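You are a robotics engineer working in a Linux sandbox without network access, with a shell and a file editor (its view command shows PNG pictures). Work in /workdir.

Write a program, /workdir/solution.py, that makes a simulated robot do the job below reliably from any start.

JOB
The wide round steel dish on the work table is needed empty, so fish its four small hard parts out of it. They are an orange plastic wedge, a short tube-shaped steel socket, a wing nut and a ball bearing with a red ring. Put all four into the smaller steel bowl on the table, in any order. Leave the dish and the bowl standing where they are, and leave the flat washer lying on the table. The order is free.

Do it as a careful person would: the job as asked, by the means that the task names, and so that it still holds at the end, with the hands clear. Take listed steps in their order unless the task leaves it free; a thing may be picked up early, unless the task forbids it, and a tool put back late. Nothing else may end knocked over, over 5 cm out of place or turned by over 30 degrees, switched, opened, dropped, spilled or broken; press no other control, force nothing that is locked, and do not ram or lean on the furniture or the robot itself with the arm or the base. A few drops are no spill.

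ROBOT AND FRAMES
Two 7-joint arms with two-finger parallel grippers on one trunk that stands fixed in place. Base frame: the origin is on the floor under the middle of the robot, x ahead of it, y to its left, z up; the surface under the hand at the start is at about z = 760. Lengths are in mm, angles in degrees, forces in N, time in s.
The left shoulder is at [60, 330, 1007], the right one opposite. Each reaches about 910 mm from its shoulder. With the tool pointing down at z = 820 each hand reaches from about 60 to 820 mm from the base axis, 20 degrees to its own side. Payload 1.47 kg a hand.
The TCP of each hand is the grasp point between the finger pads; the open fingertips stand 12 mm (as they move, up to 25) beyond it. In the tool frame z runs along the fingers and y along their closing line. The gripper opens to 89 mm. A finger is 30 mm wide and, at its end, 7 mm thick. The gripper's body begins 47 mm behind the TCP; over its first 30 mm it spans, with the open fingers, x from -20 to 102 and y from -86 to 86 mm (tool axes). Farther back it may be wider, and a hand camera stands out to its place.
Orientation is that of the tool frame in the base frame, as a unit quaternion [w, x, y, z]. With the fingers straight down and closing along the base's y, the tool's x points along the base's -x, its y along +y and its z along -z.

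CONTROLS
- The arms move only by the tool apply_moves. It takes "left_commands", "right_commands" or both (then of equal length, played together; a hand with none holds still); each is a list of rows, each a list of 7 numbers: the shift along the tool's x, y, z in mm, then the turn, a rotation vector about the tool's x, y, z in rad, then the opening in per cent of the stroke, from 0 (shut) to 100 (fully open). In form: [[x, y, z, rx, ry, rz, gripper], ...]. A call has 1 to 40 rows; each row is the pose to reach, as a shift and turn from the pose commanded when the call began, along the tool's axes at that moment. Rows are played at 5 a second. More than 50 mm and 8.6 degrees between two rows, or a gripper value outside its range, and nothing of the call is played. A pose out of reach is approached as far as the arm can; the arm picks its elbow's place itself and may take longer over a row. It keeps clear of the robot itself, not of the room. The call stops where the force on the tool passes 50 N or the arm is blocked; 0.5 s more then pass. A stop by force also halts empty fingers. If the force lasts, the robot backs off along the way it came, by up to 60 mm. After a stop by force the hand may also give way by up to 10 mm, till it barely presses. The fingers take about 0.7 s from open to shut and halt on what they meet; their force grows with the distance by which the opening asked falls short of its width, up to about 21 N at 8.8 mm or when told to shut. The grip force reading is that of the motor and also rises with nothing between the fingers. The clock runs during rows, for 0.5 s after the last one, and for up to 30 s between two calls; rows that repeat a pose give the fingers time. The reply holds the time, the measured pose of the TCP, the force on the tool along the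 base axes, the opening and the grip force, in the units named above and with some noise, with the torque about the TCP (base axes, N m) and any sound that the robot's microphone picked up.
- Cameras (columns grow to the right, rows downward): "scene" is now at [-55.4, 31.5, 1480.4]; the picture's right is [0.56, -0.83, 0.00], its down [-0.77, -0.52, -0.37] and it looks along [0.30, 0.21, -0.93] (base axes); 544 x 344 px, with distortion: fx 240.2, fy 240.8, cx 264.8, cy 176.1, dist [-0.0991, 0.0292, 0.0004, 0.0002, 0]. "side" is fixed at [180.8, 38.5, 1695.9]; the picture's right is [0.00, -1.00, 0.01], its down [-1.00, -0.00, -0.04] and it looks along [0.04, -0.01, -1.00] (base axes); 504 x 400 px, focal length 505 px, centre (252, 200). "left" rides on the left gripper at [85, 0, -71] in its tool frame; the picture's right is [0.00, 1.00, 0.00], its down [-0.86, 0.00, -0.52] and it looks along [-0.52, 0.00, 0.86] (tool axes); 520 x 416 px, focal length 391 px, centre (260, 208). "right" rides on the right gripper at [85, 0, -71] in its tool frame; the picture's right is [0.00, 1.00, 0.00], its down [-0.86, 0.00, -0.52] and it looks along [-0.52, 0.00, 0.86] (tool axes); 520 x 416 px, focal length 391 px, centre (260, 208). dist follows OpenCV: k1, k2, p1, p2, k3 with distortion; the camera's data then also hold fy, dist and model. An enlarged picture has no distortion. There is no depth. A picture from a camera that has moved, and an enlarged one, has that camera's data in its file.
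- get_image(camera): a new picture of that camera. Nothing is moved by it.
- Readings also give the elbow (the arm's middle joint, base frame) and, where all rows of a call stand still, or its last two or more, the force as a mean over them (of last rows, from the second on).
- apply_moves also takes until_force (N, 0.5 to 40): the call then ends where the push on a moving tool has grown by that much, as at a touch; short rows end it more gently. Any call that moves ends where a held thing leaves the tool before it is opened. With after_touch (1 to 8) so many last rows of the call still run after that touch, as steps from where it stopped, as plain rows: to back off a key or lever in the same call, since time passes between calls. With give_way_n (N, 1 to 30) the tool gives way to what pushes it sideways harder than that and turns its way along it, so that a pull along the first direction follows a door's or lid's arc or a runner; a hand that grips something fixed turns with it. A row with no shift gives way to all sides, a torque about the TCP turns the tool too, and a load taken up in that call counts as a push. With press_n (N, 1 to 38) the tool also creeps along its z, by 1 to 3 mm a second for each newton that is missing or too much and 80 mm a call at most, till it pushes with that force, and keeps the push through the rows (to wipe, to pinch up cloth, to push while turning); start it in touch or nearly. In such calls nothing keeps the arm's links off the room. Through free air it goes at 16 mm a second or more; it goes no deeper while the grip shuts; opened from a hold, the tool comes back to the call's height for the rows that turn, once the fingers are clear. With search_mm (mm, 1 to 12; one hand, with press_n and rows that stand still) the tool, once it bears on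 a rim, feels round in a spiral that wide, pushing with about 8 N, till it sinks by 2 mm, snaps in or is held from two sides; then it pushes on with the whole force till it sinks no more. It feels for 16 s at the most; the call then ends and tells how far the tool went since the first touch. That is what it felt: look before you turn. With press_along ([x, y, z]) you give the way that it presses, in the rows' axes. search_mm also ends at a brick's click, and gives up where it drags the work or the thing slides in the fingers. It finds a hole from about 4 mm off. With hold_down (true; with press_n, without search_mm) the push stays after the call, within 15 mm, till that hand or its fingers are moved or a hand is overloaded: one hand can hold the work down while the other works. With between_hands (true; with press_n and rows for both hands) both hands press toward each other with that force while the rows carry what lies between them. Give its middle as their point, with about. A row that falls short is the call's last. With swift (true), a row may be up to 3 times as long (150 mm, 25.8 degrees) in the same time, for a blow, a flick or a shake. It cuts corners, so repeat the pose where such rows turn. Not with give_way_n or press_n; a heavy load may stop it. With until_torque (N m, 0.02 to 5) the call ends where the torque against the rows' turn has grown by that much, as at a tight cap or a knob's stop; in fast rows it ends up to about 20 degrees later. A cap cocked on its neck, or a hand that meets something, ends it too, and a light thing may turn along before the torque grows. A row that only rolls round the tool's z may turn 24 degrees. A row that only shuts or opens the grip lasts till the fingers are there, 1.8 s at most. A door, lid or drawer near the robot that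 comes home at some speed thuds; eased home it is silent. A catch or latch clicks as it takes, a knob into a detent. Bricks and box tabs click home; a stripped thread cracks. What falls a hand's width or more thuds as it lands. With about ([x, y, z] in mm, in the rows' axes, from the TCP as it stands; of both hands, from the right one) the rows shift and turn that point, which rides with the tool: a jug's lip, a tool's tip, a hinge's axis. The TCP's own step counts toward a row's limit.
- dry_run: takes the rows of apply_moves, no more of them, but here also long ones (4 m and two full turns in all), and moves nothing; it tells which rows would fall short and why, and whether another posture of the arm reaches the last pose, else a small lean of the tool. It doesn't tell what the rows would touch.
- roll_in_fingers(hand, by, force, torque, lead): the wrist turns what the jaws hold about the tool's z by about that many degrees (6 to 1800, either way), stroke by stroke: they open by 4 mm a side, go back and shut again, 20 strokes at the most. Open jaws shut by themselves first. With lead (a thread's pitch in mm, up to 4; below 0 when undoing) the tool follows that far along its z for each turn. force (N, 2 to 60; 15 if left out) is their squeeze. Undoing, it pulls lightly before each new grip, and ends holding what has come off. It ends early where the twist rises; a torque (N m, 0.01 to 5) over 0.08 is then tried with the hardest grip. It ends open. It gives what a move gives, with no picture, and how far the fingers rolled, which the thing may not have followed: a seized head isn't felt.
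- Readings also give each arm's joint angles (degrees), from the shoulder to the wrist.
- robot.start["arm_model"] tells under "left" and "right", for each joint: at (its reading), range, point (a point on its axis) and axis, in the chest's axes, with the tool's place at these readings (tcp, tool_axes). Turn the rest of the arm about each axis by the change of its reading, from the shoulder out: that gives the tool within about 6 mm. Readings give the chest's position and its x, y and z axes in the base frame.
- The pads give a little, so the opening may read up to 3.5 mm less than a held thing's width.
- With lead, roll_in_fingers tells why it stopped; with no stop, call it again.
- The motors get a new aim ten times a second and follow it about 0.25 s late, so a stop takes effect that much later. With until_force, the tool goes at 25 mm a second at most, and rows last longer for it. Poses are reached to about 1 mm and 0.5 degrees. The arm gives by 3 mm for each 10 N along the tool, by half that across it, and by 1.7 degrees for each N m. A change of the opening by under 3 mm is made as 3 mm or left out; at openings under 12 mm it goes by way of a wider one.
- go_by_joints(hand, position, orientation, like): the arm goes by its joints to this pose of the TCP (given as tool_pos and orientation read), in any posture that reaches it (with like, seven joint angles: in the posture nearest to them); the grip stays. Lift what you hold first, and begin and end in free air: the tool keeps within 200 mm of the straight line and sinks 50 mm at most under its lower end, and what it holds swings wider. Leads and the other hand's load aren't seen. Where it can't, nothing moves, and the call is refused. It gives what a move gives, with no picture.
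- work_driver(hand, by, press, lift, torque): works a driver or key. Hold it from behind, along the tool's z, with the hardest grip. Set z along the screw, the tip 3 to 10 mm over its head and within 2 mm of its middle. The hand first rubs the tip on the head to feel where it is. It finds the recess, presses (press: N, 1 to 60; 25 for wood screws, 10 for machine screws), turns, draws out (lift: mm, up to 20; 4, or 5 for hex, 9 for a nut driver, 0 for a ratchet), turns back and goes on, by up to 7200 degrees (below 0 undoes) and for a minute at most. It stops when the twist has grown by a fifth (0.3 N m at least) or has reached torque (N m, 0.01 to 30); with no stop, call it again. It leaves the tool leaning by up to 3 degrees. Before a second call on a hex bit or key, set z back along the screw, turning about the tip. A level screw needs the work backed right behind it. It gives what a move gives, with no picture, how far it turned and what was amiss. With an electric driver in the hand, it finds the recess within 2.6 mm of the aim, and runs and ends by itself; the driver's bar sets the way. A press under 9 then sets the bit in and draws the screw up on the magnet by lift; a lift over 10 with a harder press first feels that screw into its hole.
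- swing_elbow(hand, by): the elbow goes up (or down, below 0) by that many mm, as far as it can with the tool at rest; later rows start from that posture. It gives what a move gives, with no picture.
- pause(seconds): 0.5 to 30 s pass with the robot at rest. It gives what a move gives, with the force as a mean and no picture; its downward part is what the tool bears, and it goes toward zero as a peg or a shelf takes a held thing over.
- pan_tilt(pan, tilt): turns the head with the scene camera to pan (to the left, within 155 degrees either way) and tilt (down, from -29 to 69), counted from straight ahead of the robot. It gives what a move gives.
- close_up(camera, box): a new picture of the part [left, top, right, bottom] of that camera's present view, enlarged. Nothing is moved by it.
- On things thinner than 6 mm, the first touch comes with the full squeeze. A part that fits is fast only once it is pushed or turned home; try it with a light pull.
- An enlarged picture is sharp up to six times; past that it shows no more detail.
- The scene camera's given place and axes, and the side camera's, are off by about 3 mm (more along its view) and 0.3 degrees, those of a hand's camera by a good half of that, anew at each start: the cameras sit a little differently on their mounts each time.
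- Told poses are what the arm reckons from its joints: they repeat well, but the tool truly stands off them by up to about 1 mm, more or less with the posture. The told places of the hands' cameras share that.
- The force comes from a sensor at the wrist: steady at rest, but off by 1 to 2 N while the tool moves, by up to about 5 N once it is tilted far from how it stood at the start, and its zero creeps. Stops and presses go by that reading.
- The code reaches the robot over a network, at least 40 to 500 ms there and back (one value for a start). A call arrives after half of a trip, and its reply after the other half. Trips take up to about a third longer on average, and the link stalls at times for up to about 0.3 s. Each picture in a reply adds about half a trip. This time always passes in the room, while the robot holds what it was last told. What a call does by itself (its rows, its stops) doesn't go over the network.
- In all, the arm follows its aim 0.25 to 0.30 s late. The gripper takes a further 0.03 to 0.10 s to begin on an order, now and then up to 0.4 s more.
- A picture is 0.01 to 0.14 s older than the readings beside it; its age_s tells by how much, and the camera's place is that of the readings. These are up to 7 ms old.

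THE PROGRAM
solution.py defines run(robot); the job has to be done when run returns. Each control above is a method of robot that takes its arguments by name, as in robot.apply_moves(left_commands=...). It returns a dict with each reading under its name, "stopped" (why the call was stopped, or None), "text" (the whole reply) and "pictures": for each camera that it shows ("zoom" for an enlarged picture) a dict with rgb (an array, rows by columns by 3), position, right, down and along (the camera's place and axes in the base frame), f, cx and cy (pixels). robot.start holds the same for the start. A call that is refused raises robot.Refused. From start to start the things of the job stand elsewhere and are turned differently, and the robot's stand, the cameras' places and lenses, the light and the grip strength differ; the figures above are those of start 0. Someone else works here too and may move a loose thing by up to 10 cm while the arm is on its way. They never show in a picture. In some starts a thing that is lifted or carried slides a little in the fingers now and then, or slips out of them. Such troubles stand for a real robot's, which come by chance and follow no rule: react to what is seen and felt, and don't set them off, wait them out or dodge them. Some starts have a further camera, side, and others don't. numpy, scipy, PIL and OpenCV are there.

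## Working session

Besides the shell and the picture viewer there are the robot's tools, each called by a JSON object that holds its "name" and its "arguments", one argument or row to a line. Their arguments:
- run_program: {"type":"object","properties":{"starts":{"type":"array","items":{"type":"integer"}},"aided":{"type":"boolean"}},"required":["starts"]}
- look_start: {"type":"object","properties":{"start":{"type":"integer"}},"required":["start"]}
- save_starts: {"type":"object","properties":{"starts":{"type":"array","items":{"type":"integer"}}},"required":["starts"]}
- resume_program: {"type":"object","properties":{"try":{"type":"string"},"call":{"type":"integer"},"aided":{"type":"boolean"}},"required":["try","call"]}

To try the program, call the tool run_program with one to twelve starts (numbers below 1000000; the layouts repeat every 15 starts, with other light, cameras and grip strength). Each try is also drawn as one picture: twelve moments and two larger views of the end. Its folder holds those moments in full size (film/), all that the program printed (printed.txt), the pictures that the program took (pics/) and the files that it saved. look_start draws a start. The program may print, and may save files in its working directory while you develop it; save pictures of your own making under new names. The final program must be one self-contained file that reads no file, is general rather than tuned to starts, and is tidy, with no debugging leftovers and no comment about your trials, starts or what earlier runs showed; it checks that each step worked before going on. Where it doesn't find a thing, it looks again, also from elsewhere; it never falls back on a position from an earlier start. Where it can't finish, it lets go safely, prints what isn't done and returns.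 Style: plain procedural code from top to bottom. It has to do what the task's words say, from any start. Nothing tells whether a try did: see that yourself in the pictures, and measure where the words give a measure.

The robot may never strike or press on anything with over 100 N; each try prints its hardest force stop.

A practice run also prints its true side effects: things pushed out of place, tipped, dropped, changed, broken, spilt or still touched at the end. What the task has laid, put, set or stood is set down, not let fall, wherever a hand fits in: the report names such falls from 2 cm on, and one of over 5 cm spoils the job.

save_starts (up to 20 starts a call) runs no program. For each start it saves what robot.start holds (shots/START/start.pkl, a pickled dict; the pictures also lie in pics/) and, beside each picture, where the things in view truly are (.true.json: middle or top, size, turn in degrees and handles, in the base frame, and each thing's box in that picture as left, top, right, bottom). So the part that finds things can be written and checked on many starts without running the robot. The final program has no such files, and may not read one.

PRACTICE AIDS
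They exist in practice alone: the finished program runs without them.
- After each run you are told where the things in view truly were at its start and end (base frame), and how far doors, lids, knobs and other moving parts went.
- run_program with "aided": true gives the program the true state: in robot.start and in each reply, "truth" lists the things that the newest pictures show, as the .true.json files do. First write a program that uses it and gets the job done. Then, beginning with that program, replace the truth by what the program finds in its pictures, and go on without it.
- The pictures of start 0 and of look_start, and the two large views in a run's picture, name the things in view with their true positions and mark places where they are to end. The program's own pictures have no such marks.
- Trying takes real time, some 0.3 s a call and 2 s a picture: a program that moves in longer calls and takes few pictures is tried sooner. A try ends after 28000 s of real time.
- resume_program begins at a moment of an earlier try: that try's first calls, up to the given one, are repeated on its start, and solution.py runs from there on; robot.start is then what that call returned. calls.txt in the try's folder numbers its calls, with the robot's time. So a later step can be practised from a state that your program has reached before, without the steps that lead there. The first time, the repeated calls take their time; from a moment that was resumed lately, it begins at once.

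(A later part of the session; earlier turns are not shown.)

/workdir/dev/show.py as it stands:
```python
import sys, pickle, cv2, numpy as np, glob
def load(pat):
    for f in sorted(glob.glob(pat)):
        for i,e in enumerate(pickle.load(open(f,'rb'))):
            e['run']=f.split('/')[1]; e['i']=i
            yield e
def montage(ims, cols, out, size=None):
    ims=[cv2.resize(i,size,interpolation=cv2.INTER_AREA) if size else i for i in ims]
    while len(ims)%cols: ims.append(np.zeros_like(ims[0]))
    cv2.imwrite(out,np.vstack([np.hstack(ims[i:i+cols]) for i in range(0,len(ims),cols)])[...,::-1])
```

View /workdir/runs/018_start23/film.png

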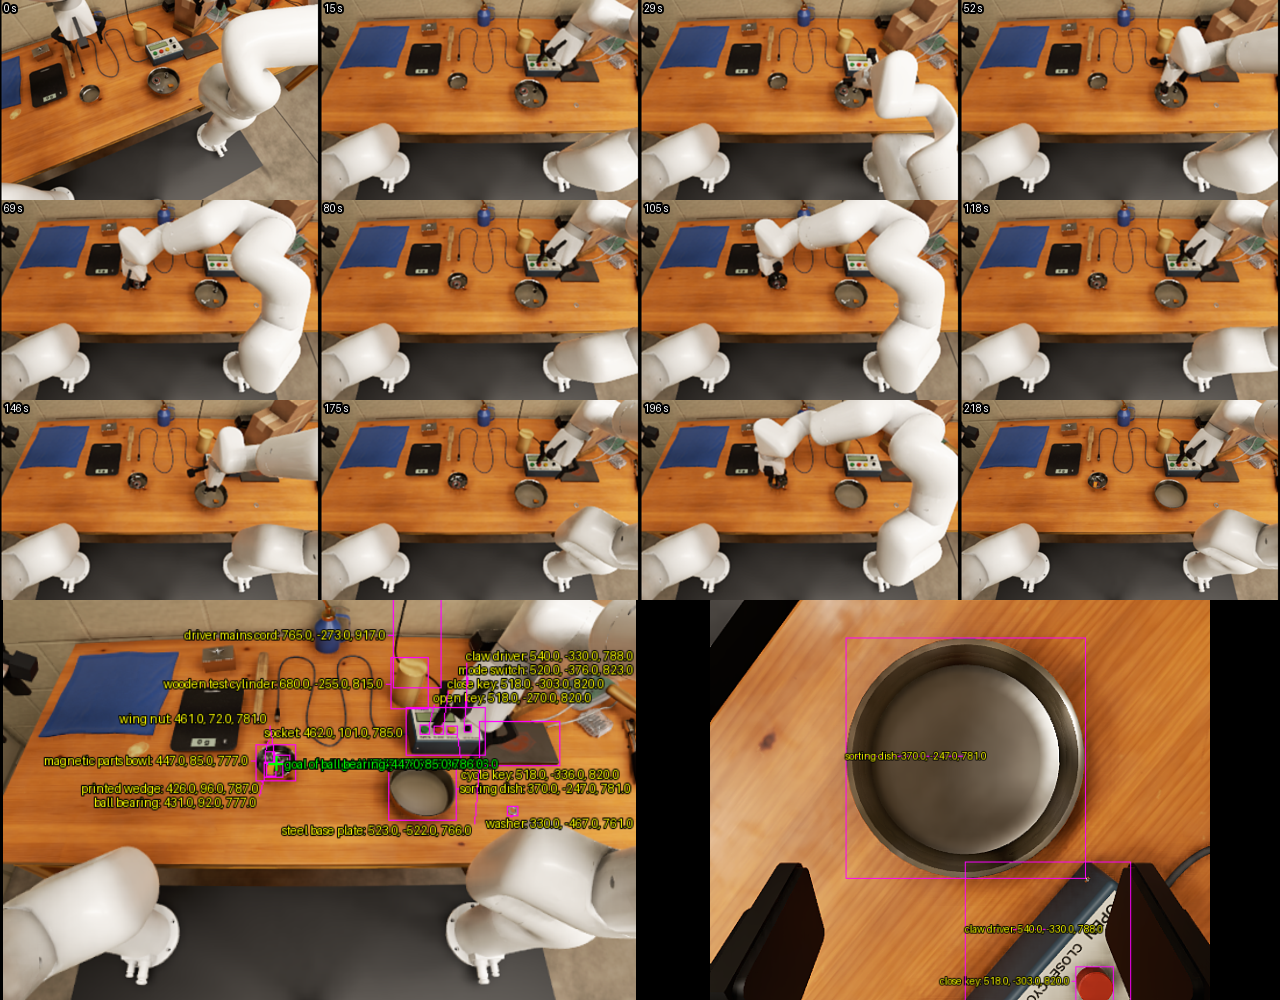

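{"name": "run_program", "arguments": {
  "starts": [25,26,27,28,29,30,31,32,33,34]
}}

```text
start 25: the program ran to its end; ended at 174 s after 93 calls; force stops 0; side effects: none; picture: runs/019_start25/film.png
truly, at the start (base frame, mm): printed wedge middle [344.0, 72.0, 775.0], turned -90.0 degrees; magnetic parts bowl middle [361.0, 290.0, 777.0], turned -105.0 degrees; socket middle [398.0, 71.0, 785.0], turned -90.0 degrees; wing nut middle [342.0, 125.0, 781.0], turned -90.0 degrees; ball bearing middle [394.0, 125.0, 777.0], turned -90.0 degrees; kitchen scale tare button middle [514.0, 215.0, 779.0], slid to -0.0 (shut 0.0, open 2.0); kitchen scale middle [600.0, 270.0, 769.0], turned -90.0 degrees; sorting dish middle [370.0, 99.0, 781.0], turned -90.0 degrees; open key middle [518.0, -270.0, 820.0], slid to -0.0 (shut 0.0, open 3.0); washer middle [330.0, -121.0, 761.0], turned -90.0 degrees; motor plug middle [611.0, 90.0, 768.0], turned -90.0 degrees; close key middle [518.0, -303.0, 820.0], slid to -0.0 (shut 0.0, open 3.0); motor lead middle [692.0, -56.0, 763.0]; cycle key middle [518.0, -336.0, 820.0], slid to -0.0 (shut 0.0, open 3.0); wooden test cylinder middle [680.0, -255.0, 815.0], turned -90.0 degrees; driver mains cord middle [766.0, -273.0, 917.0]
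truly, at the end (base frame, mm): printed wedge middle [378.0, 305.0, 787.0], turned 10.0 degrees; magnetic parts bowl middle [360.0, 290.0, 777.0], turned -106.0 degrees; socket middle [340.0, 303.0, 785.0], turned -72.0 degrees; wing nut middle [345.0, 278.0, 781.0], turned -49.0 degrees; ball bearing middle [375.0, 296.0, 777.0], turned -121.0 degrees; sorting dish middle [370.0, 99.0, 781.0], turned -90.0 degrees; kitchen scale tare button middle [514.0, 215.0, 779.0], slid to -0.0 (shut 0.0, open 2.0); motor plug middle [611.0, 90.0, 768.0], turned -90.0 degrees; kitchen scale middle [600.0, 270.0, 769.0], turned -90.0 degrees; washer middle [330.0, -121.0, 761.0], turned -90.0 degrees; mode switch middle [520.0, -376.0, 823.0], slid to 0.0 (shut 0.0, open 16.0); cycle key middle [518.0, -336.0, 820.0], slid to -0.0 (shut 0.0, open 3.0); driver power switch middle [562.0, -376.0, 823.0], slid to 0.0 (shut 0.0, open 16.0); close key middle [518.0, -303.0, 820.0], slid to -0.0 (shut 0.0, open 3.0); wire brush middle [700.0, 138.0, 780.0], turned 0.0 degrees; steel base plate middle [523.0, -522.0, 766.0], turned -90.0 degrees
truly, parts that move: kitchen scale tare button slides from 0 (shut) to 2 (open) mm: -0 at the start, -0 to -0 on the way, -0 at the end; open key slides from 0 (shut) to 3 (open) mm: -0 at the start, -0 to -0 on the way, -0 at the end; close key slides from 0 (shut) to 3 (open) mm: -0 at the start, -0 to -0 on the way, -0 at the end; cycle key slides from 0 (shut) to 3 (open) mm: -0 at the start, -0 to -0 on the way, -0 at the end; mode switch slides from 0 (shut) to 16 (open) mm: 0 at the start, 0 to 0 on the way, 0 at the end; driver power switch slides from 0 (shut) to 16 (open) mm: 0 at the start, 0 to 0 on the way, 0 at the end
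All four parts are in the bowl.

start 26: the program ran to its end; ended at 168 s after 89 calls; force stops 0; side effects: none; picture: runs/019_start26/film.png
truly, at the start (base frame, mm): printed wedge middle [344.0, -274.0, 775.0], turned -90.0 degrees; magnetic parts bowl middle [315.0, 111.0, 777.0], turned 42.0 degrees; socket middle [398.0, -275.0, 785.0], turned -90.0 degrees; wing nut middle [342.0, -221.0, 781.0], turned -90.0 degrees; ball bearing middle [394.0, -221.0, 777.0], turned -90.0 degrees; motor plug middle [611.0, 90.0, 768.0], turned -90.0 degrees; kitchen scale tare button middle [514.0, 215.0, 779.0], slid to -0.0 (shut 0.0, open 2.0); motor lead middle [692.0, -56.0, 763.0]; mode switch middle [520.0, -376.0, 823.0], slid to 0.0 (shut 0.0, open 16.0); wire brush middle [700.0, 138.0, 780.0], turned 0.0 degrees; cycle key middle [518.0, -336.0, 820.0], slid to -0.0 (shut 0.0, open 3.0); washer middle [330.0, -467.0, 761.0], turned -90.0 degrees; driver power switch middle [562.0, -376.0, 823.0], slid to 0.0 (shut 0.0, open 16.0); close key middle [518.0, -303.0, 820.0], slid to -0.0 (shut 0.0, open 3.0); open key middle [518.0, -270.0, 820.0], slid to -0.0 (shut 0.0, open 3.0); kitchen scale middle [600.0, 270.0, 769.0], turned -90.0 degrees
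truly, at the end (base frame, mm): printed wedge middle [294.0, 122.0, 787.0], turned 170.0 degrees; magnetic parts bowl middle [316.0, 111.0, 777.0], turned 42.0 degrees; socket middle [321.0, 90.0, 785.0], turned -121.0 degrees; wing nut middle [337.0, 114.0, 781.0], turned -120.0 degrees; ball bearing middle [301.0, 119.0, 777.0], turned 21.0 degrees; open key middle [518.0, -270.0, 820.0], slid to -0.0 (shut 0.0, open 3.0); close key middle [518.0, -303.0, 820.0], slid to -0.0 (shut 0.0, open 3.0); sorting dish middle [370.0, -247.0, 781.0], turned -90.0 degrees; cycle key middle [518.0, -336.0, 820.0], slid to -0.0 (shut 0.0, open 3.0); mode switch middle [520.0, -376.0, 823.0], slid to 0.0 (shut 0.0, open 16.0); claw driver middle [540.0, -330.0, 788.0], turned -90.0 degrees; washer middle [330.0, -467.0, 761.0], turned -90.0 degrees; wooden test cylinder middle [680.0, -255.0, 815.0], turned -90.0 degrees; steel base plate middle [523.0, -522.0, 766.0], turned -90.0 degrees; driver mains cord middle [766.0, -273.0, 917.0]; motor lead middle [692.0, -56.0, 763.0]
truly, parts that move: kitchen scale tare button slides from 0 (shut) to 2 (open) mm: -0 at the start, -0 to -0 on the way, -0 at the end; mode switch slides from 0 (shut) to 16 (open) mm: 0 at the start, 0 to 0 on the way, 0 at the end; cycle key slides from 0 (shut) to 3 (open) mm: -0 at the start, -0 to -0 on the way, -0 at the end; driver power switch slides from 0 (shut) to 16 (open) mm: 0 at the start, 0 to 0 on the way, 0 at the end; close key slides from 0 (shut) to 3 (open) mm: -0 at the start, -0 to -0 on the way, -0 at the end; open key slides from 0 (shut) to 3 (open) mm: -0 at the start, -0 to -0 on the way, -0 at the end
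All four parts are in the bowl.

start 27: the program ran to its end; ended at 291 s after 145 calls; force stops 0; side effects: none; picture: runs/019_start27/film.png
truly, at the start (base frame, mm): printed wedge middle [394.0, -61.0, 775.0], turned -90.0 degrees; magnetic parts bowl middle [332.0, 284.0, 777.0], turned -85.0 degrees; socket middle [448.0, -62.0, 785.0], turned -90.0 degrees; wing nut middle [392.0, -8.0, 781.0], turned -90.0 degrees; ball bearing middle [444.0, -8.0, 777.0], turned -90.0 degrees; sorting dish middle [420.0, -34.0, 781.0], turned -90.0 degrees; washer middle [380.0, -254.0, 761.0], turned -90.0 degrees; open key middle [568.0, -270.0, 820.0], slid to -0.0 (shut 0.0, open 3.0); close key middle [568.0, -303.0, 820.0], slid to -0.0 (shut 0.0, open 3.0); kitchen scale tare button middle [564.0, 215.0, 779.0], slid to -0.0 (shut 0.0, open 2.0); cycle key middle [568.0, -336.0, 820.0], slid to -0.0 (shut 0.0, open 3.0); mode switch middle [570.0, -376.0, 823.0], slid to 0.0 (shut 0.0, open 16.0); claw driver middle [590.0, -330.0, 788.0], turned -90.0 degrees; driver power switch middle [612.0, -376.0, 823.0], slid to 0.0 (shut 0.0, open 16.0); motor plug middle [661.0, 90.0, 768.0], turned -90.0 degrees
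truly, at the end (base frame, mm): printed wedge middle [327.0, 273.0, 785.0], turned 4.0 degrees; magnetic parts bowl middle [331.0, 287.0, 777.0], turned -86.0 degrees; socket middle [352.0, 295.0, 791.0], turned -135.0 degrees; wing nut middle [312.0, 290.0, 781.0], turned -97.0 degrees; ball bearing middle [345.0, 290.0, 777.0], turned -121.0 degrees; kitchen scale tare button middle [564.0, 215.0, 779.0], slid to -0.0 (shut 0.0, open 2.0); mode switch middle [570.0, -376.0, 823.0], slid to 0.0 (shut 0.0, open 16.0); kitchen scale middle [650.0, 270.0, 769.0], turned -90.0 degrees; cycle key middle [568.0, -336.0, 820.0], slid to -0.0 (shut 0.0, open 3.0); close key middle [568.0, -303.0, 820.0], slid to -0.0 (shut 0.0, open 3.0); washer middle [380.0, -254.0, 761.0], turned -90.0 degrees; driver power switch middle [612.0, -376.0, 823.0], slid to 0.0 (shut 0.0, open 16.0); steel base plate middle [573.0, -522.0, 766.0], turned -90.0 degrees; open key middle [568.0, -270.0, 820.0], slid to -0.0 (shut 0.0, open 3.0); claw driver middle [590.0, -330.0, 788.0], turned -90.0 degrees; microfibre cloth middle [771.0, 569.0, 763.0], its own corners [[605.0, 738.0, 764.0], [603.0, 415.0, 763.0], [926.0, 406.0, 764.0], [928.0, 730.0, 763.0]], 100% lying open
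truly, parts that move: open key slides from 0 (shut) to 3 (open) mm: -0 at the start, -0 to -0 on the way, -0 at the end; close key slides from 0 (shut) to 3 (open) mm: -0 at the start, -0 to -0 on the way, -0 at the end; kitchen scale tare button slides from 0 (shut) to 2 (open) mm: -0 at the start, -0 to -0 on the way, -0 at the end; cycle key slides from 0 (shut) to 3 (open) mm: -0 at the start, -0 to -0 on the way, -0 at the end; mode switch slides from 0 (shut) to 16 (open) mm: 0 at the start, 0 to 0 on the way, 0 at the end; driver power switch slides from 0 (shut) to 16 (open) mm: 0 at the start, 0 to 0 on the way, 0 at the end
All four parts are in the bowl.

start 28: the program ran to its end; ended at 152 s after 86 calls; force stops 0; side effects: none; picture: runs/019_start28/film.png
truly, at the start (base frame, mm): printed wedge middle [394.0, -119.0, 775.0], turned -90.0 degrees; magnetic parts bowl middle [322.0, 137.0, 777.0], turned 160.0 degrees; socket middle [448.0, -120.0, 785.0], turned -90.0 degrees; wing nut middle [392.0, -66.0, 781.0], turned -90.0 degrees; ball bearing middle [444.0, -66.0, 777.0], turned -90.0 degrees; mode switch middle [570.0, -226.0, 823.0], slid to 0.0 (shut 0.0, open 16.0); cycle key middle [568.0, -186.0, 820.0], slid to -0.0 (shut 0.0, open 3.0); close key middle [568.0, -153.0, 820.0], slid to -0.0 (shut 0.0, open 3.0); open key middle [568.0, -120.0, 820.0], slid to -0.0 (shut 0.0, open 3.0); driver power switch middle [612.0, -226.0, 823.0], slid to 0.0 (shut 0.0, open 16.0); sorting dish middle [420.0, -92.0, 781.0], turned -90.0 degrees; claw driver middle [590.0, -180.0, 788.0], turned -90.0 degrees; washer middle [380.0, -312.0, 761.0], turned -90.0 degrees; steel base plate middle [573.0, -372.0, 766.0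], turned -90.0 degrees; wooden test cylinder middle [730.0, -105.0, 815.0], turned -90.0 degrees; kitchen scale tare button middle [564.0, 365.0, 779.0], slid to -0.0 (shut 0.0, open 2.0)
truly, at the end (base frame, mm): printed wedge middle [315.0, 156.0, 787.0], turned -180.0 degrees; magnetic parts bowl middle [326.0, 140.0, 777.0], turned 166.0 degrees; socket middle [347.0, 151.0, 785.0], turned 146.0 degrees; wing nut middle [341.0, 127.0, 781.0], turned -138.0 degrees; ball bearing middle [316.0, 146.0, 777.0], turned 26.0 degrees; sorting dish middle [420.0, -92.0, 781.0], turned -90.0 degrees; close key middle [568.0, -153.0, 820.0], slid to -0.0 (shut 0.0, open 3.0); open key middle [568.0, -120.0, 820.0], slid to -0.0 (shut 0.0, open 3.0); cycle key middle [568.0, -186.0, 820.0], slid to -0.0 (shut 0.0, open 3.0); mode switch middle [570.0, -226.0, 823.0], slid to 0.0 (shut 0.0, open 16.0); claw driver middle [590.0, -180.0, 788.0], turned -90.0 degrees; washer middle [380.0, -312.0, 761.0], turned -90.0 degrees; steel base plate middle [573.0, -372.0, 766.0], turned -90.0 degrees; wooden test cylinder middle [730.0, -105.0, 815.0], turned -90.0 degrees; driver mains cord middle [815.0, -123.0, 917.0]; kitchen scale tare button middle [564.0, 365.0, 779.0], slid to -0.0 (shut 0.0, open 2.0)
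truly, parts that move: mode switch slides from 0 (shut) to 16 (open) mm: 0 at the start, 0 to 0 on the way, 0 at the end; cycle key slides from 0 (shut) to 3 (open) mm: -0 at the start, -0 to -0 on the way, -0 at the end; close key slides from 0 (shut) to 3 (open) mm: -0 at the start, -0 to -0 on the way, -0 at the end; open key slides from 0 (shut) to 3 (open) mm: -0 at the start, -0 to -0 on the way, -0 at the end; driver power switch slides from 0 (shut) to 16 (open) mm: 0 at the start, 0 to 0 on the way, 0 at the end; kitchen scale tare button slides from 0 (shut) to 2 (open) mm: -0 at the start, -0 to -0 on the way, -0 at the end
All four parts are in the bowl.

start 29: the program ran to its end; ended at 149 s after 88 calls; force stops 0; side effects: none; picture: runs/019_start29/film.png
truly, at the start (base frame, mm): printed wedge middle [300.0, -107.0, 775.0], turned -90.0 degrees; magnetic parts bowl middle [291.0, 144.0, 777.0], turned -51.0 degrees; socket middle [354.0, -108.0, 785.0], turned -90.0 degrees; wing nut middle [298.0, -54.0, 781.0], turned -90.0 degrees; ball bearing middle [350.0, -54.0, 777.0], turned -90.0 degrees; kitchen scale tare button middle [514.0, 215.0, 779.0], slid to -0.0 (shut 0.0, open 2.0); motor plug middle [611.0, 90.0, 768.0], turned -90.0 degrees; sorting dish middle [326.0, -80.0, 781.0], turned -90.0 degrees; kitchen scale middle [600.0, 270.0, 769.0], turned -90.0 degrees; open key middle [518.0, -270.0, 820.0], slid to -0.0 (shut 0.0, open 3.0); close key middle [518.0, -303.0, 820.0], slid to -0.0 (shut 0.0, open 3.0); cycle key middle [518.0, -336.0, 820.0], slid to -0.0 (shut 0.0, open 3.0); wire brush middle [700.0, 138.0, 780.0], turned 0.0 degrees; washer middle [286.0, -300.0, 761.0], turned -90.0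 degrees; motor lead middle [692.0, -56.0, 763.0]; mode switch middle [520.0, -376.0, 823.0], slid to 0.0 (shut 0.0, open 16.0)
truly, at the end (base frame, mm): printed wedge middle [269.0, 153.0, 787.0], turned 170.0 degrees; magnetic parts bowl middle [291.0, 145.0, 777.0], turned -51.0 degrees; socket middle [294.0, 122.0, 785.0], turned -138.0 degrees; wing nut middle [314.0, 147.0, 781.0], turned -120.0 degrees; ball bearing middle [276.0, 151.0, 777.0], turned 16.0 degrees; sorting dish middle [326.0, -80.0, 781.0], turned -90.0 degrees; open key middle [518.0, -270.0, 820.0], slid to -0.0 (shut 0.0, open 3.0); washer middle [286.0, -300.0, 761.0], turned -90.0 degrees; cycle key middle [518.0, -336.0, 820.0], slid to -0.0 (shut 0.0, open 3.0); claw driver middle [540.0, -330.0, 788.0], turned -90.0 degrees; mode switch middle [520.0, -376.0, 823.0], slid to 0.0 (shut 0.0, open 16.0); driver power switch middle [562.0, -376.0, 823.0], slid to 0.0 (shut 0.0, open 16.0); wooden test cylinder middle [680.0, -255.0, 815.0], turned -90.0 degrees; motor plug middle [611.0, 90.0, 768.0], turned -90.0 degrees; motor lead middle [692.0, -56.0, 763.0]; kitchen scale tare button middle [514.0, 215.0, 779.0], slid to -0.0 (shut 0.0, open 2.0)
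truly, parts that move: kitchen scale tare button slides from 0 (shut) to 2 (open) mm: -0 at the start, -0 to -0 on the way, -0 at the end; open key slides from 0 (shut) to 3 (open) mm: -0 at the start, -0 to -0 on the way, -0 at the end; close key slides from 0 (shut) to 3 (open) mm: -0 at the start, -0 to -0 on the way, -0 at the end; cycle key slides from 0 (shut) to 3 (open) mm: -0 at the start, -0 to -0 on the way, -0 at the end; mode switch slides from 0 (shut) to 16 (open) mm: 0 at the start, 0 to 0 on the way, 0 at the end; driver power switch slides from 0 (shut) to 16 (open) mm: 0 at the start, 0 to 0 on the way, 0 at the end
All four parts are in the bowl.

start 30: the program ran to its end; ended at 163 s after 87 calls; force stops 0; side effects: none; picture: runs/019_start30/film.png
truly, at the start (base frame, mm): printed wedge middle [344.0, -83.0, 775.0], turned -90.0 degrees; magnetic parts bowl middle [262.0, 136.0, 777.0], turned 170.0 degrees; socket middle [398.0, -84.0, 785.0], turned -90.0 degrees; wing nut middle [342.0, -30.0, 781.0], turned -90.0 degrees; ball bearing middle [394.0, -30.0, 777.0], turned -90.0 degrees; kitchen scale tare button middle [514.0, 165.0, 779.0], slid to -0.0 (shut 0.0, open 2.0); open key middle [518.0, -320.0, 820.0], slid to -0.0 (shut 0.0, open 3.0); kitchen scale middle [600.0, 220.0, 769.0], turned -90.0 degrees; motor plug middle [611.0, 40.0, 768.0], turned -90.0 degrees; sorting dish middle [370.0, -56.0, 781.0], turned -90.0 degrees; close key middle [518.0, -353.0, 820.0], slid to -0.0 (shut 0.0, open 3.0); cycle key middle [518.0, -386.0, 820.0], slid to -0.0 (shut 0.0, open 3.0); washer middle [330.0, -276.0, 761.0], turned -90.0 degrees; mode switch middle [520.0, -426.0, 823.0], slid to 0.0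 (shut 0.0, open 16.0); claw driver middle [540.0, -380.0, 788.0], turned -90.0 degrees; driver power switch middle [562.0, -426.0, 823.0], slid to 0.0 (shut 0.0, open 16.0)
truly, at the end (base frame, mm): printed wedge middle [244.0, 152.0, 787.0], turned 169.0 degrees; magnetic parts bowl middle [262.0, 137.0, 777.0], turned 169.0 degrees; socket middle [283.0, 142.0, 785.0], turned 148.0 degrees; wing nut middle [270.0, 121.0, 781.0], turned -151.0 degrees; ball bearing middle [250.0, 145.0, 777.0], turned 18.0 degrees; sorting dish middle [370.0, -56.0, 781.0], turned -90.0 degrees; washer middle [330.0, -276.0, 761.0], turned -90.0 degrees; open key middle [518.0, -320.0, 820.0], slid to -0.0 (shut 0.0, open 3.0); close key middle [518.0, -353.0, 820.0], slid to -0.0 (shut 0.0, open 3.0); motor plug middle [611.0, 40.0, 768.0], turned -90.0 degrees; cycle key middle [518.0, -386.0, 820.0], slid to -0.0 (shut 0.0, open 3.0); kitchen scale tare button middle [514.0, 165.0, 779.0], slid to -0.0 (shut 0.0, open 2.0); claw driver middle [540.0, -380.0, 788.0], turned -90.0 degrees; motor lead middle [692.0, -106.0, 763.0]; mode switch middle [520.0, -426.0, 823.0], slid to 0.0 (shut 0.0, open 16.0); driver power switch middle [562.0, -426.0, 823.0], slid to 0.0 (shut 0.0, open 16.0)
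truly, parts that move: kitchen scale tare button slides from 0 (shut) to 2 (open) mm: -0 at the start, -0 to -0 on the way, -0 at the end; open key slides from 0 (shut) to 3 (open) mm: -0 at the start, -0 to -0 on the way, -0 at the end; close key slides from 0 (shut) to 3 (open) mm: -0 at the start, -0 to -0 on the way, -0 at the end; cycle key slides from 0 (shut) to 3 (open) mm: -0 at the start, -0 to -0 on the way, -0 at the end; mode switch slides from 0 (shut) to 16 (open) mm: 0 at the start, 0 to 0 on the way, 0 at the end; driver power switch slides from 0 (shut) to 16 (open) mm: 0 at the start, 0 to 0 on the way, 0 at the end
All four parts are in the bowl.

start 31: the program ran to its end; ended at 173 s after 91 calls; force stops 0; side effects: none; picture: runs/019_start31/film.png
truly, at the start (base frame, mm): printed wedge middle [344.0, -198.0, 775.0], turned -90.0 degrees; magnetic parts bowl middle [336.0, 229.0, 777.0], turned 35.0 degrees; socket middle [398.0, -199.0, 785.0], turned -90.0 degrees; wing nut middle [342.0, -145.0, 781.0], turned -90.0 degrees; ball bearing middle [394.0, -145.0, 777.0], turned -90.0 degrees; cycle key middle [518.0, -336.0, 820.0], slid to -0.0 (shut 0.0, open 3.0); close key middle [518.0, -303.0, 820.0], slid to -0.0 (shut 0.0, open 3.0); mode switch middle [520.0, -376.0, 823.0], slid to 0.0 (shut 0.0, open 16.0); open key middle [518.0, -270.0, 820.0], slid to -0.0 (shut 0.0, open 3.0); driver power switch middle [562.0, -376.0, 823.0], slid to 0.0 (shut 0.0, open 16.0); claw driver middle [540.0, -330.0, 788.0], turned -90.0 degrees; motor plug middle [611.0, 90.0, 768.0], turned -90.0 degrees; kitchen scale tare button middle [514.0, 215.0, 779.0], slid to -0.0 (shut 0.0, open 2.0); washer middle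 [330.0, -391.0, 761.0], turned -90.0 degrees; sorting dish middle [370.0, -171.0, 781.0], turned -90.0 degrees; wooden test cylinder middle [680.0, -255.0, 815.0], turned -90.0 degrees
truly, at the end (base frame, mm): printed wedge middle [360.0, 232.0, 787.0], turned -9.0 degrees; magnetic parts bowl middle [337.0, 228.0, 777.0], turned 35.0 degrees; socket middle [327.0, 208.0, 785.0], turned -160.0 degrees; wing nut middle [323.0, 246.0, 781.0], turned -78.0 degrees; ball bearing middle [351.0, 231.0, 777.0], turned -121.0 degrees; sorting dish middle [370.0, -171.0, 781.0], turned -90.0 degrees; open key middle [518.0, -270.0, 820.0], slid to -0.0 (shut 0.0, open 3.0); close key middle [518.0, -303.0, 820.0], slid to -0.0 (shut 0.0, open 3.0); cycle key middle [518.0, -336.0, 820.0], slid to -0.0 (shut 0.0, open 3.0); claw driver middle [540.0, -330.0, 788.0], turned -90.0 degrees; mode switch middle [520.0, -376.0, 823.0], slid to 0.0 (shut 0.0, open 16.0); washer middle [330.0, -391.0, 761.0], turned -90.0 degrees; driver power switch middle [562.0, -376.0, 823.0], slid to 0.0 (shut 0.0, open 16.0); wooden test cylinder middle [680.0, -255.0, 815.0], turned -90.0 degrees; motor plug middle [611.0, 90.0, 768.0], turned -90.0 degrees; motor lead middle [692.0, -56.0, 763.0]
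truly, parts that move: cycle key slides from 0 (shut) to 3 (open) mm: -0 at the start, -0 to -0 on the way, -0 at the end; close key slides from 0 (shut) to 3 (open) mm: -0 at the start, -0 to -0 on the way, -0 at the end; mode switch slides from 0 (shut) to 16 (open) mm: 0 at the start, 0 to 0 on the way, 0 at the end; open key slides from 0 (shut) to 3 (open) mm: -0 at the start, -0 to -0 on the way, -0 at the end; driver power switch slides from 0 (shut) to 16 (open) mm: 0 at the start, 0 to 0 on the way, 0 at the end; kitchen scale tare button slides from 0 (shut) to 2 (open) mm: -0 at the start, -0 to -0 on the way, -0 at the end
All four parts are in the bowl.

start 32: the program ran to its end; ended at 168 s after 90 calls; force stops 0; side effects: none; picture: runs/019_start32/film.png
truly, at the start (base frame, mm): printed wedge middle [344.0, -281.0, 775.0], turned -90.0 degrees; magnetic parts bowl middle [310.0, 129.0, 777.0], turned -139.0 degrees; socket middle [398.0, -282.0, 785.0], turned -90.0 degrees; wing nut middle [342.0, -228.0, 781.0], turned -90.0 degrees; ball bearing middle [394.0, -228.0, 777.0], turned -90.0 degrees; mode switch middle [520.0, -376.0, 823.0], slid to 0.0 (shut 0.0, open 16.0); cycle key middle [518.0, -336.0, 820.0], slid to -0.0 (shut 0.0, open 3.0); close key middle [518.0, -303.0, 820.0], slid to -0.0 (shut 0.0, open 3.0); open key middle [518.0, -270.0, 820.0], slid to -0.0 (shut 0.0, open 3.0); sorting dish middle [370.0, -254.0, 781.0], turned -90.0 degrees; washer middle [330.0, -474.0, 761.0], turned -90.0 degrees; driver power switch middle [562.0, -376.0, 823.0], slid to 0.0 (shut 0.0, open 16.0); claw driver middle [540.0, -330.0, 788.0], turned -90.0 degrees; motor plug middle [611.0, 90.0, 768.0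], turned -90.0 degrees; steel base plate middle [523.0, -522.0, 766.0], turned -90.0 degrees; kitchen scale tare button middle [514.0, 215.0, 779.0], slid to -0.0 (shut 0.0, open 2.0)
truly, at the end (base frame, mm): printed wedge middle [286.0, 129.0, 787.0], turned -140.0 degrees; magnetic parts bowl middle [309.0, 129.0, 777.0], turned -139.0 degrees; socket middle [309.0, 104.0, 785.0], turned -149.0 degrees; wing nut middle [332.0, 127.0, 781.0], turned -150.0 degrees; ball bearing middle [296.0, 134.0, 777.0], turned 20.0 degrees; close key middle [518.0, -303.0, 820.0], slid to -0.0 (shut 0.0, open 3.0); open key middle [518.0, -270.0, 820.0], slid to -0.0 (shut 0.0, open 3.0); sorting dish middle [370.0, -254.0, 781.0], turned -90.0 degrees; cycle key middle [518.0, -336.0, 820.0], slid to -0.0 (shut 0.0, open 3.0); mode switch middle [520.0, -376.0, 823.0], slid to 0.0 (shut 0.0, open 16.0); claw driver middle [540.0, -330.0, 788.0], turned -90.0 degrees; driver power switch middle [562.0, -376.0, 823.0], slid to 0.0 (shut 0.0, open 16.0); washer middle [330.0, -474.0, 761.0], turned -90.0 degrees; wooden test cylinder middle [680.0, -255.0, 815.0], turned -90.0 degrees; steel base plate middle [523.0, -522.0, 766.0], turned -90.0 degrees; driver mains cord middle [765.0, -273.0, 917.0]
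truly, parts that move: mode switch slides from 0 (shut) to 16 (open) mm: 0 at the start, 0 to 0 on the way, 0 at the end; cycle key slides from 0 (shut) to 3 (open) mm: -0 at the start, -0 to -0 on the way, -0 at the end; close key slides from 0 (shut) to 3 (open) mm: -0 at the start, -0 to -0 on the way, -0 at the end; open key slides from 0 (shut) to 3 (open) mm: -0 at the start, -0 to -0 on the way, -0 at the end; driver power switch slides from 0 (shut) to 16 (open) mm: 0 at the start, 0 to 0 on the way, 0 at the end; kitchen scale tare button slides from 0 (shut) to 2 (open) mm: -0 at the start, -0 to -0 on the way, -0 at the end
All four parts are in the bowl.

start 33: the program ran to its end; ended at 175 s after 96 calls; force stops 0; side effects: none; picture: runs/019_start33/film.png
truly, at the start (base frame, mm): printed wedge middle [394.0, -99.0, 775.0], turned -90.0 degrees; magnetic parts bowl middle [407.0, 141.0, 777.0], turned 7.0 degrees; socket middle [448.0, -100.0, 785.0], turned -90.0 degrees; wing nut middle [392.0, -46.0, 781.0], turned -90.0 degrees; ball bearing middle [444.0, -46.0, 777.0], turned -90.0 degrees; kitchen scale tare button middle [564.0, 165.0, 779.0], slid to -0.0 (shut 0.0, open 2.0); sorting dish middle [420.0, -72.0, 781.0], turned -90.0 degrees; motor plug middle [661.0, 40.0, 768.0], turned -90.0 degrees; kitchen scale middle [650.0, 220.0, 769.0], turned -90.0 degrees; washer middle [380.0, -292.0, 761.0], turned -90.0 degrees; open key middle [568.0, -320.0, 820.0], slid to -0.0 (shut 0.0, open 3.0); wire brush middle [750.0, 88.0, 780.0], turned 0.0 degrees; close key middle [568.0, -353.0, 820.0], slid to -0.0 (shut 0.0, open 3.0); cycle key middle [568.0, -386.0, 820.0], slid to -0.0 (shut 0.0, open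 3.0); mode switch middle [570.0, -426.0, 823.0], slid to 0.0 (shut 0.0, open 16.0); motor lead middle [742.0, -106.0, 763.0]
truly, at the end (base frame, mm): printed wedge middle [427.0, 141.0, 787.0], turned 10.0 degrees; magnetic parts bowl middle [406.0, 140.0, 777.0], turned 4.0 degrees; socket middle [398.0, 119.0, 785.0], turned -84.0 degrees; wing nut middle [387.0, 148.0, 781.0], turned -80.0 degrees; ball bearing middle [419.0, 142.0, 777.0], turned -123.0 degrees; sorting dish middle [420.0, -72.0, 781.0], turned -90.0 degrees; kitchen scale tare button middle [564.0, 165.0, 779.0], slid to -0.0 (shut 0.0, open 2.0); motor plug middle [661.0, 40.0, 768.0], turned -90.0 degrees; washer middle [380.0, -292.0, 761.0], turned -90.0 degrees; open key middle [568.0, -320.0, 820.0], slid to -0.0 (shut 0.0, open 3.0); mode switch middle [570.0, -426.0, 823.0], slid to 0.0 (shut 0.0, open 16.0); kitchen scale middle [650.0, 220.0, 769.0], turned -90.0 degrees; motor lead middle [742.0, -106.0, 763.0]; cycle key middle [568.0, -386.0, 820.0], slid to -0.0 (shut 0.0, open 3.0); close key middle [568.0, -353.0, 820.0], slid to -0.0 (shut 0.0, open 3.0); driver power switch middle [612.0, -426.0, 823.0], slid to 0.0 (shut 0.0, open 16.0)
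truly, parts that move: kitchen scale tare button slides from 0 (shut) to 2 (open) mm: -0 at the start, -0 to -0 on the way, -0 at the end; open key slides from 0 (shut) to 3 (open) mm: -0 at the start, -0 to -0 on the way, -0 at the end; close key slides from 0 (shut) to 3 (open) mm: -0 at the start, -0 to -0 on the way, -0 at the end; cycle key slides from 0 (shut) to 3 (open) mm: -0 at the start, -0 to -0 on the way, -0 at the end; mode switch slides from 0 (shut) to 16 (open) mm: 0 at the start, 0 to 0 on the way, 0 at the end; driver power switch slides from 0 (shut) to 16 (open) mm: 0 at the start, 0 to 0 on the way, 0 at the end
All four parts are in the bowl.

start 34: the program ran to its end; ended at 166 s after 90 calls; force stops 0; side effects: none; picture: runs/019_start34/film.png
truly, at the start (base frame, mm): printed wedge middle [382.0, -107.0, 775.0], turned -90.0 degrees; magnetic parts bowl middle [407.0, 96.0, 777.0], turned -89.0 degrees; socket middle [436.0, -108.0, 785.0], turned -90.0 degrees; wing nut middle [380.0, -54.0, 781.0], turned -90.0 degrees; ball bearing middle [432.0, -54.0, 777.0], turned -90.0 degrees; open key middle [518.0, -270.0, 820.0], slid to -0.0 (shut 0.0, open 3.0); close key middle [518.0, -303.0, 820.0], slid to -0.0 (shut 0.0, open 3.0); cycle key middle [518.0, -336.0, 820.0], slid to -0.0 (shut 0.0, open 3.0); mode switch middle [520.0, -376.0, 823.0], slid to 0.0 (shut 0.0, open 16.0); washer middle [368.0, -300.0, 761.0], turned -90.0 degrees; sorting dish middle [408.0, -80.0, 781.0], turned -90.0 degrees; claw driver middle [540.0, -330.0, 788.0], turned -90.0 degrees; driver power switch middle [562.0, -376.0, 823.0], slid to 0.0 (shut 0.0, open 16.0); kitchen scale tare button middle [514.0, 215.0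, 779.0], slid to -0.0 (shut 0.0, open 2.0); wooden test cylinder middle [680.0, -255.0, 815.0], turned -90.0 degrees; driver mains cord middle [765.0, -273.0, 917.0]
truly, at the end (base frame, mm): printed wedge middle [424.0, 113.0, 787.0], turned 11.0 degrees; magnetic parts bowl middle [407.0, 96.0, 777.0], turned -90.0 degrees; socket middle [388.0, 110.0, 785.0], turned -71.0 degrees; wing nut middle [393.0, 85.0, 781.0], turned -48.0 degrees; ball bearing middle [422.0, 104.0, 777.0], turned -120.0 degrees; sorting dish middle [408.0, -80.0, 781.0], turned -90.0 degrees; open key middle [518.0, -270.0, 820.0], slid to -0.0 (shut 0.0, open 3.0); motor plug middle [611.0, 90.0, 768.0], turned -90.0 degrees; kitchen scale tare button middle [514.0, 215.0, 779.0], slid to -0.0 (shut 0.0, open 2.0); close key middle [518.0, -303.0, 820.0], slid to -0.0 (shut 0.0, open 3.0); washer middle [368.0, -300.0, 761.0], turned -90.0 degrees; motor lead middle [692.0, -56.0, 763.0]; cycle key middle [518.0, -336.0, 820.0], slid to -0.0 (shut 0.0, open 3.0); mode switch middle [520.0, -376.0, 823.0], slid to 0.0 (shut 0.0, open 16.0); claw driver middle [540.0, -330.0, 788.0], turned -90.0 degrees; wooden test cylinder middle [680.0, -255.0, 815.0], turned -90.0 degrees
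truly, parts that move: open key slides from 0 (shut) to 3 (open) mm: -0 at the start, -0 to -0 on the way, -0 at the end; close key slides from 0 (shut) to 3 (open) mm: -0 at the start, -0 to -0 on the way, -0 at the end; cycle key slides from 0 (shut) to 3 (open) mm: -0 at the start, -0 to -0 on the way, -0 at the end; mode switch slides from 0 (shut) to 16 (open) mm: 0 at the start, 0 to 0 on the way, 0 at the end; driver power switch slides from 0 (shut) to 16 (open) mm: 0 at the start, 0 to 0 on the way, 0 at the end; kitchen scale tare button slides from 0 (shut) to 2 (open) mm: -0 at the start, -0 to -0 on the way, -0 at the end
All four parts are in the bowl.
```

```bash
cd /workdir && ls runs/019_start27 runs/019_start27/film | head -40; head -c 1500 runs/019_start27/calls.txt; echo; cat dev/t_log.py | head -40; cat dev/t_pics.py | head -40
```

```text
runs/019_start27:
calls.txt
film
film.png
pics
printed.txt
solution.py

runs/019_start27/film:
00_0s.png
01_12s.png
02_36s.png
03_61s.png
04_84s.png
05_102s.png
06_118s.png
07_151s.png
08_181s.png
09_216s.png
10_258s.png
11_291s.png
1 2.7 s go_by_joints
2 5.1 s go_by_joints
3 6.8 s pan_tilt
4 7.2 s get_image
5 9.9 s go_by_joints
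6 12.1 s apply_moves
7 12.4 s get_image
8 13.7 s apply_moves
9 14.0 s get_image
10 16.9 s apply_moves
11 17.2 s get_image
12 22.6 s apply_moves
13 23.8 s swing_elbow
14 24.2 s get_image
15 29.1 s apply_moves
16 30.9 s swing_elbow
17 31.2 s get_image
18 31.8 s close_up
19 35.8 s apply_moves
20 36.2 s get_image
21 36.8 s close_up
22 45.9 s apply_moves
23 46.2 s get_image
24 49.5 s apply_moves
25 50.8 s apply_moves
26 52.5 s apply_moves
27 56.5 s apply_moves
28 56.8 s get_image
29 61.4 s apply_moves
30 62.6 s apply_moves
31 64.5 s apply_moves
32 66.4 s apply_moves
33 67.6 s swing_elbow
34 68.0 s get_image
35 68.5 s close_up
36 73.5 s apply_moves
37 73.9 s get_image
38 74.4 s close_up
39 83.6 s apply_moves
40 83.9 s get_image
41 86.6 s apply_moves
42 88.3 s apply_moves
43 90.2 s apply_moves
44 91.5 s apply_moves
45 94.8 s apply_moves
46 96.0 s swing_elbow
47 96.3 s get_image
48 96.8 s close_up
49 101.6 s apply_moves
50 102.0 s get_image
51 102.6 s close_up
52 111.7 s apply_moves
53 112.0 s get_image
54 115.3 s apply_moves
55 116.6 s apply_moves
56 117.9 s apply_moves
57 119.4 s apply_moves
58 123.3 s apply_moves
59 124.7 s swing_elbow
60 125.1 s get_image
61 125.6 s close_up
62 130.4 s apply_moves
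63 130.8 s get_image
64 131.3 s close_up
65 140.2 s apply_moves
66 140.5 s get_image
67 143.8 s apply_moves
68 145.3 s apply_moves
69 147.1 s apply_moves
70 151.2 s apply_moves
71 151.5 s g
import sys,pickle; sys.path.insert(0,'dev'); sys.path.insert(0,'.')
from show import montage
from main import *
def load(run): return pickle.load(open('runs/%s/log.pkl'%run,'rb'))
def pic_of(e): 
    k=list(e['pictures'])[0]; p=e['pictures'][k]
    return k,(corrected(Record(mount=e['mount']),p) if k!='scene' else p)
def draw(pic,parts):
    im=pic['rgb'].copy()
    for k,(n,f) in enumerate(parts.items()):
        for c in f.shape.outlines:
            P=np.column_stack([c[:,:2]@turn(f.yaw).T+f.xy,f.floor+c[:,2]])
            cv2.polylines(im,[np.int32(np.column_stack(project(pic,P))*8-4)],True,(0,255,0),1,cv2.LINE_AA,3)
        cv2.putText(im,'%s %.2f'%(n,f.score),(3,36+18*k),0,0.55,(0,255,255),1)
    return im
if __name__=='__main__':
    for run in sys.argv[1:]:
        for i,e in enumerate(load(run)):
            k,pic=pic_of(e)
            if k in('scene','zoom'): continue
            for v,n in((DISH,'sorting dish'),(BOWL,'magnetic parts bowl')):
                t=np.array(e['truth'][n]['centre'][:2])
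                if distance(pic['position'][:2],t)>110: continue
                c,r,sh=fit_rim(pic,v,t)
                if sh>0.3: print(i,v.name,'cam z %.0f'%pic['position'][2],np.round(c-t,1),'r %.1f share %.2f'%(r,sh),np.round(pic['right'],1))
import sys; sys.path.insert(0,'dev')
from t_log import *
# args: run:idx[:mode]  mode b/d/t
ims=[]
for a in sys.argv[1:]:
    run,i,*m=a.split(':'); e=load(run)[int(i)]; k,pic=pic_of(e); parts={}
    C=e['centres']; job=Record(centres=C)
    if m and m[0] in 'bd':
        v=BOWL if m[0]=='b' else DISH
        parts=find_parts(job,pic,C[v.name],v.view-6,FLOOR,SHAPES,0.15)
    elif m:
        parts=find_parts(job,pic,pic['position'][:2],70,TABLE,SHAPES+[WASHER],0.25)
    im=draw(pic,parts); cv2.putText(im,a,(3,16),0,0.5,(255,255,255),1); ims.append(cv2.resize(im,(520,416)))
montage(ims,min(3,len(ims)),'view/g.png')
```

View /workdir/runs/019_start27/film.png

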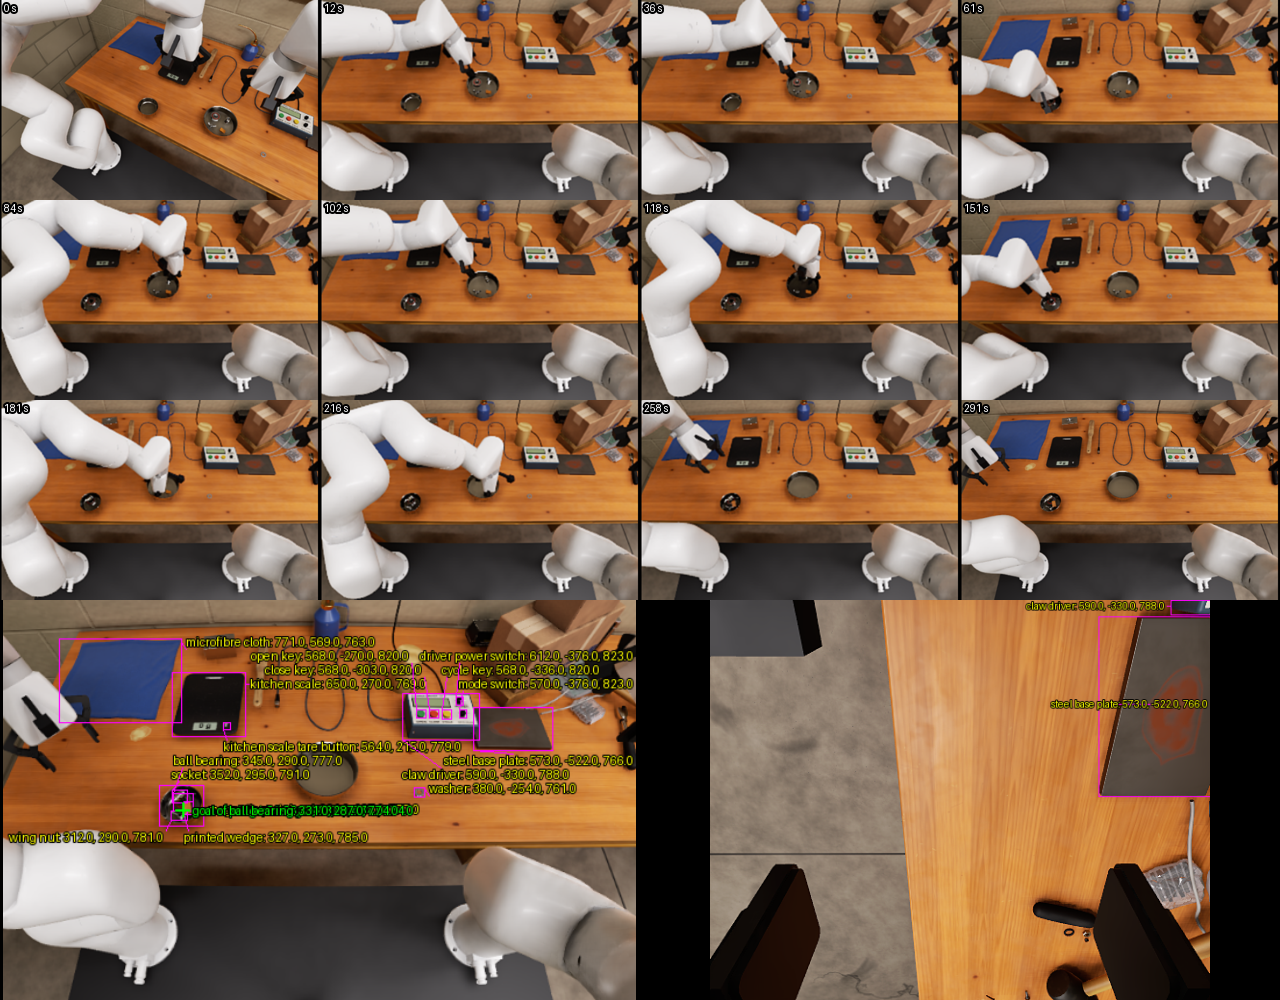

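```bash
cd /workdir && ls runs/019_start27/pics | grep -v json | tr '\n' ' '; python - <<'E'
import sys,glob,cv2,numpy as np
sys.path.insert(0,'dev')
from show import montage
from PIL import Image
fs=sorted(glob.glob('runs/019_start27/pics/*zoom*.png'))
print(len(fs))
ims=[]
for f in fs[:20]:
    im=cv2.resize(np.array(Image.open(f).convert('RGB')),(312,250)); cv2.putText(im,f.split('/')[-1][:3],(3,16),0,0.5,(255,255,255),1); ims.append(im)
montage(ims,4,'view/g.png')
E
```

```text
000_left.png 000_right.png 000_scene.png 000_side.png 005_scene.png 008_left.png 011_left.png 013_left.png 017_left.png 021_left.png 022_zoom.png 025_left.png 026_zoom.png 029_left.png 035_left.png 043_left.png 044_zoom.png 047_left.png 048_zoom.png 051_left.png 060_left.png 061_zoom.png 064_left.png 065_zoom.png 068_left.png 077_left.png 078_zoom.png 080_left.png 081_zoom.png 084_left.png 090_left.png 097_left.png 098_zoom.png 100_left.png 101_zoom.png 104_left.png 110_left.png 117_left.png 118_zoom.png 121_left.png 122_zoom.png 124_left.png 130_left.png 137_left.png 138_zoom.png 141_left.png 142_zoom.png 144_left.png 145_zoom.png 147_left.png 148_zoom.png 151_left.png 152_zoom.png 154_left.png 155_zoom.png 157_left.png 158_zoom.png 160_left.png 161_zoom.png 164_left.png 165_zoom.png 167_left.png 168_zoom.png 170_left.png 171_zoom.png 174_left.png 175_zoom.png 24
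```

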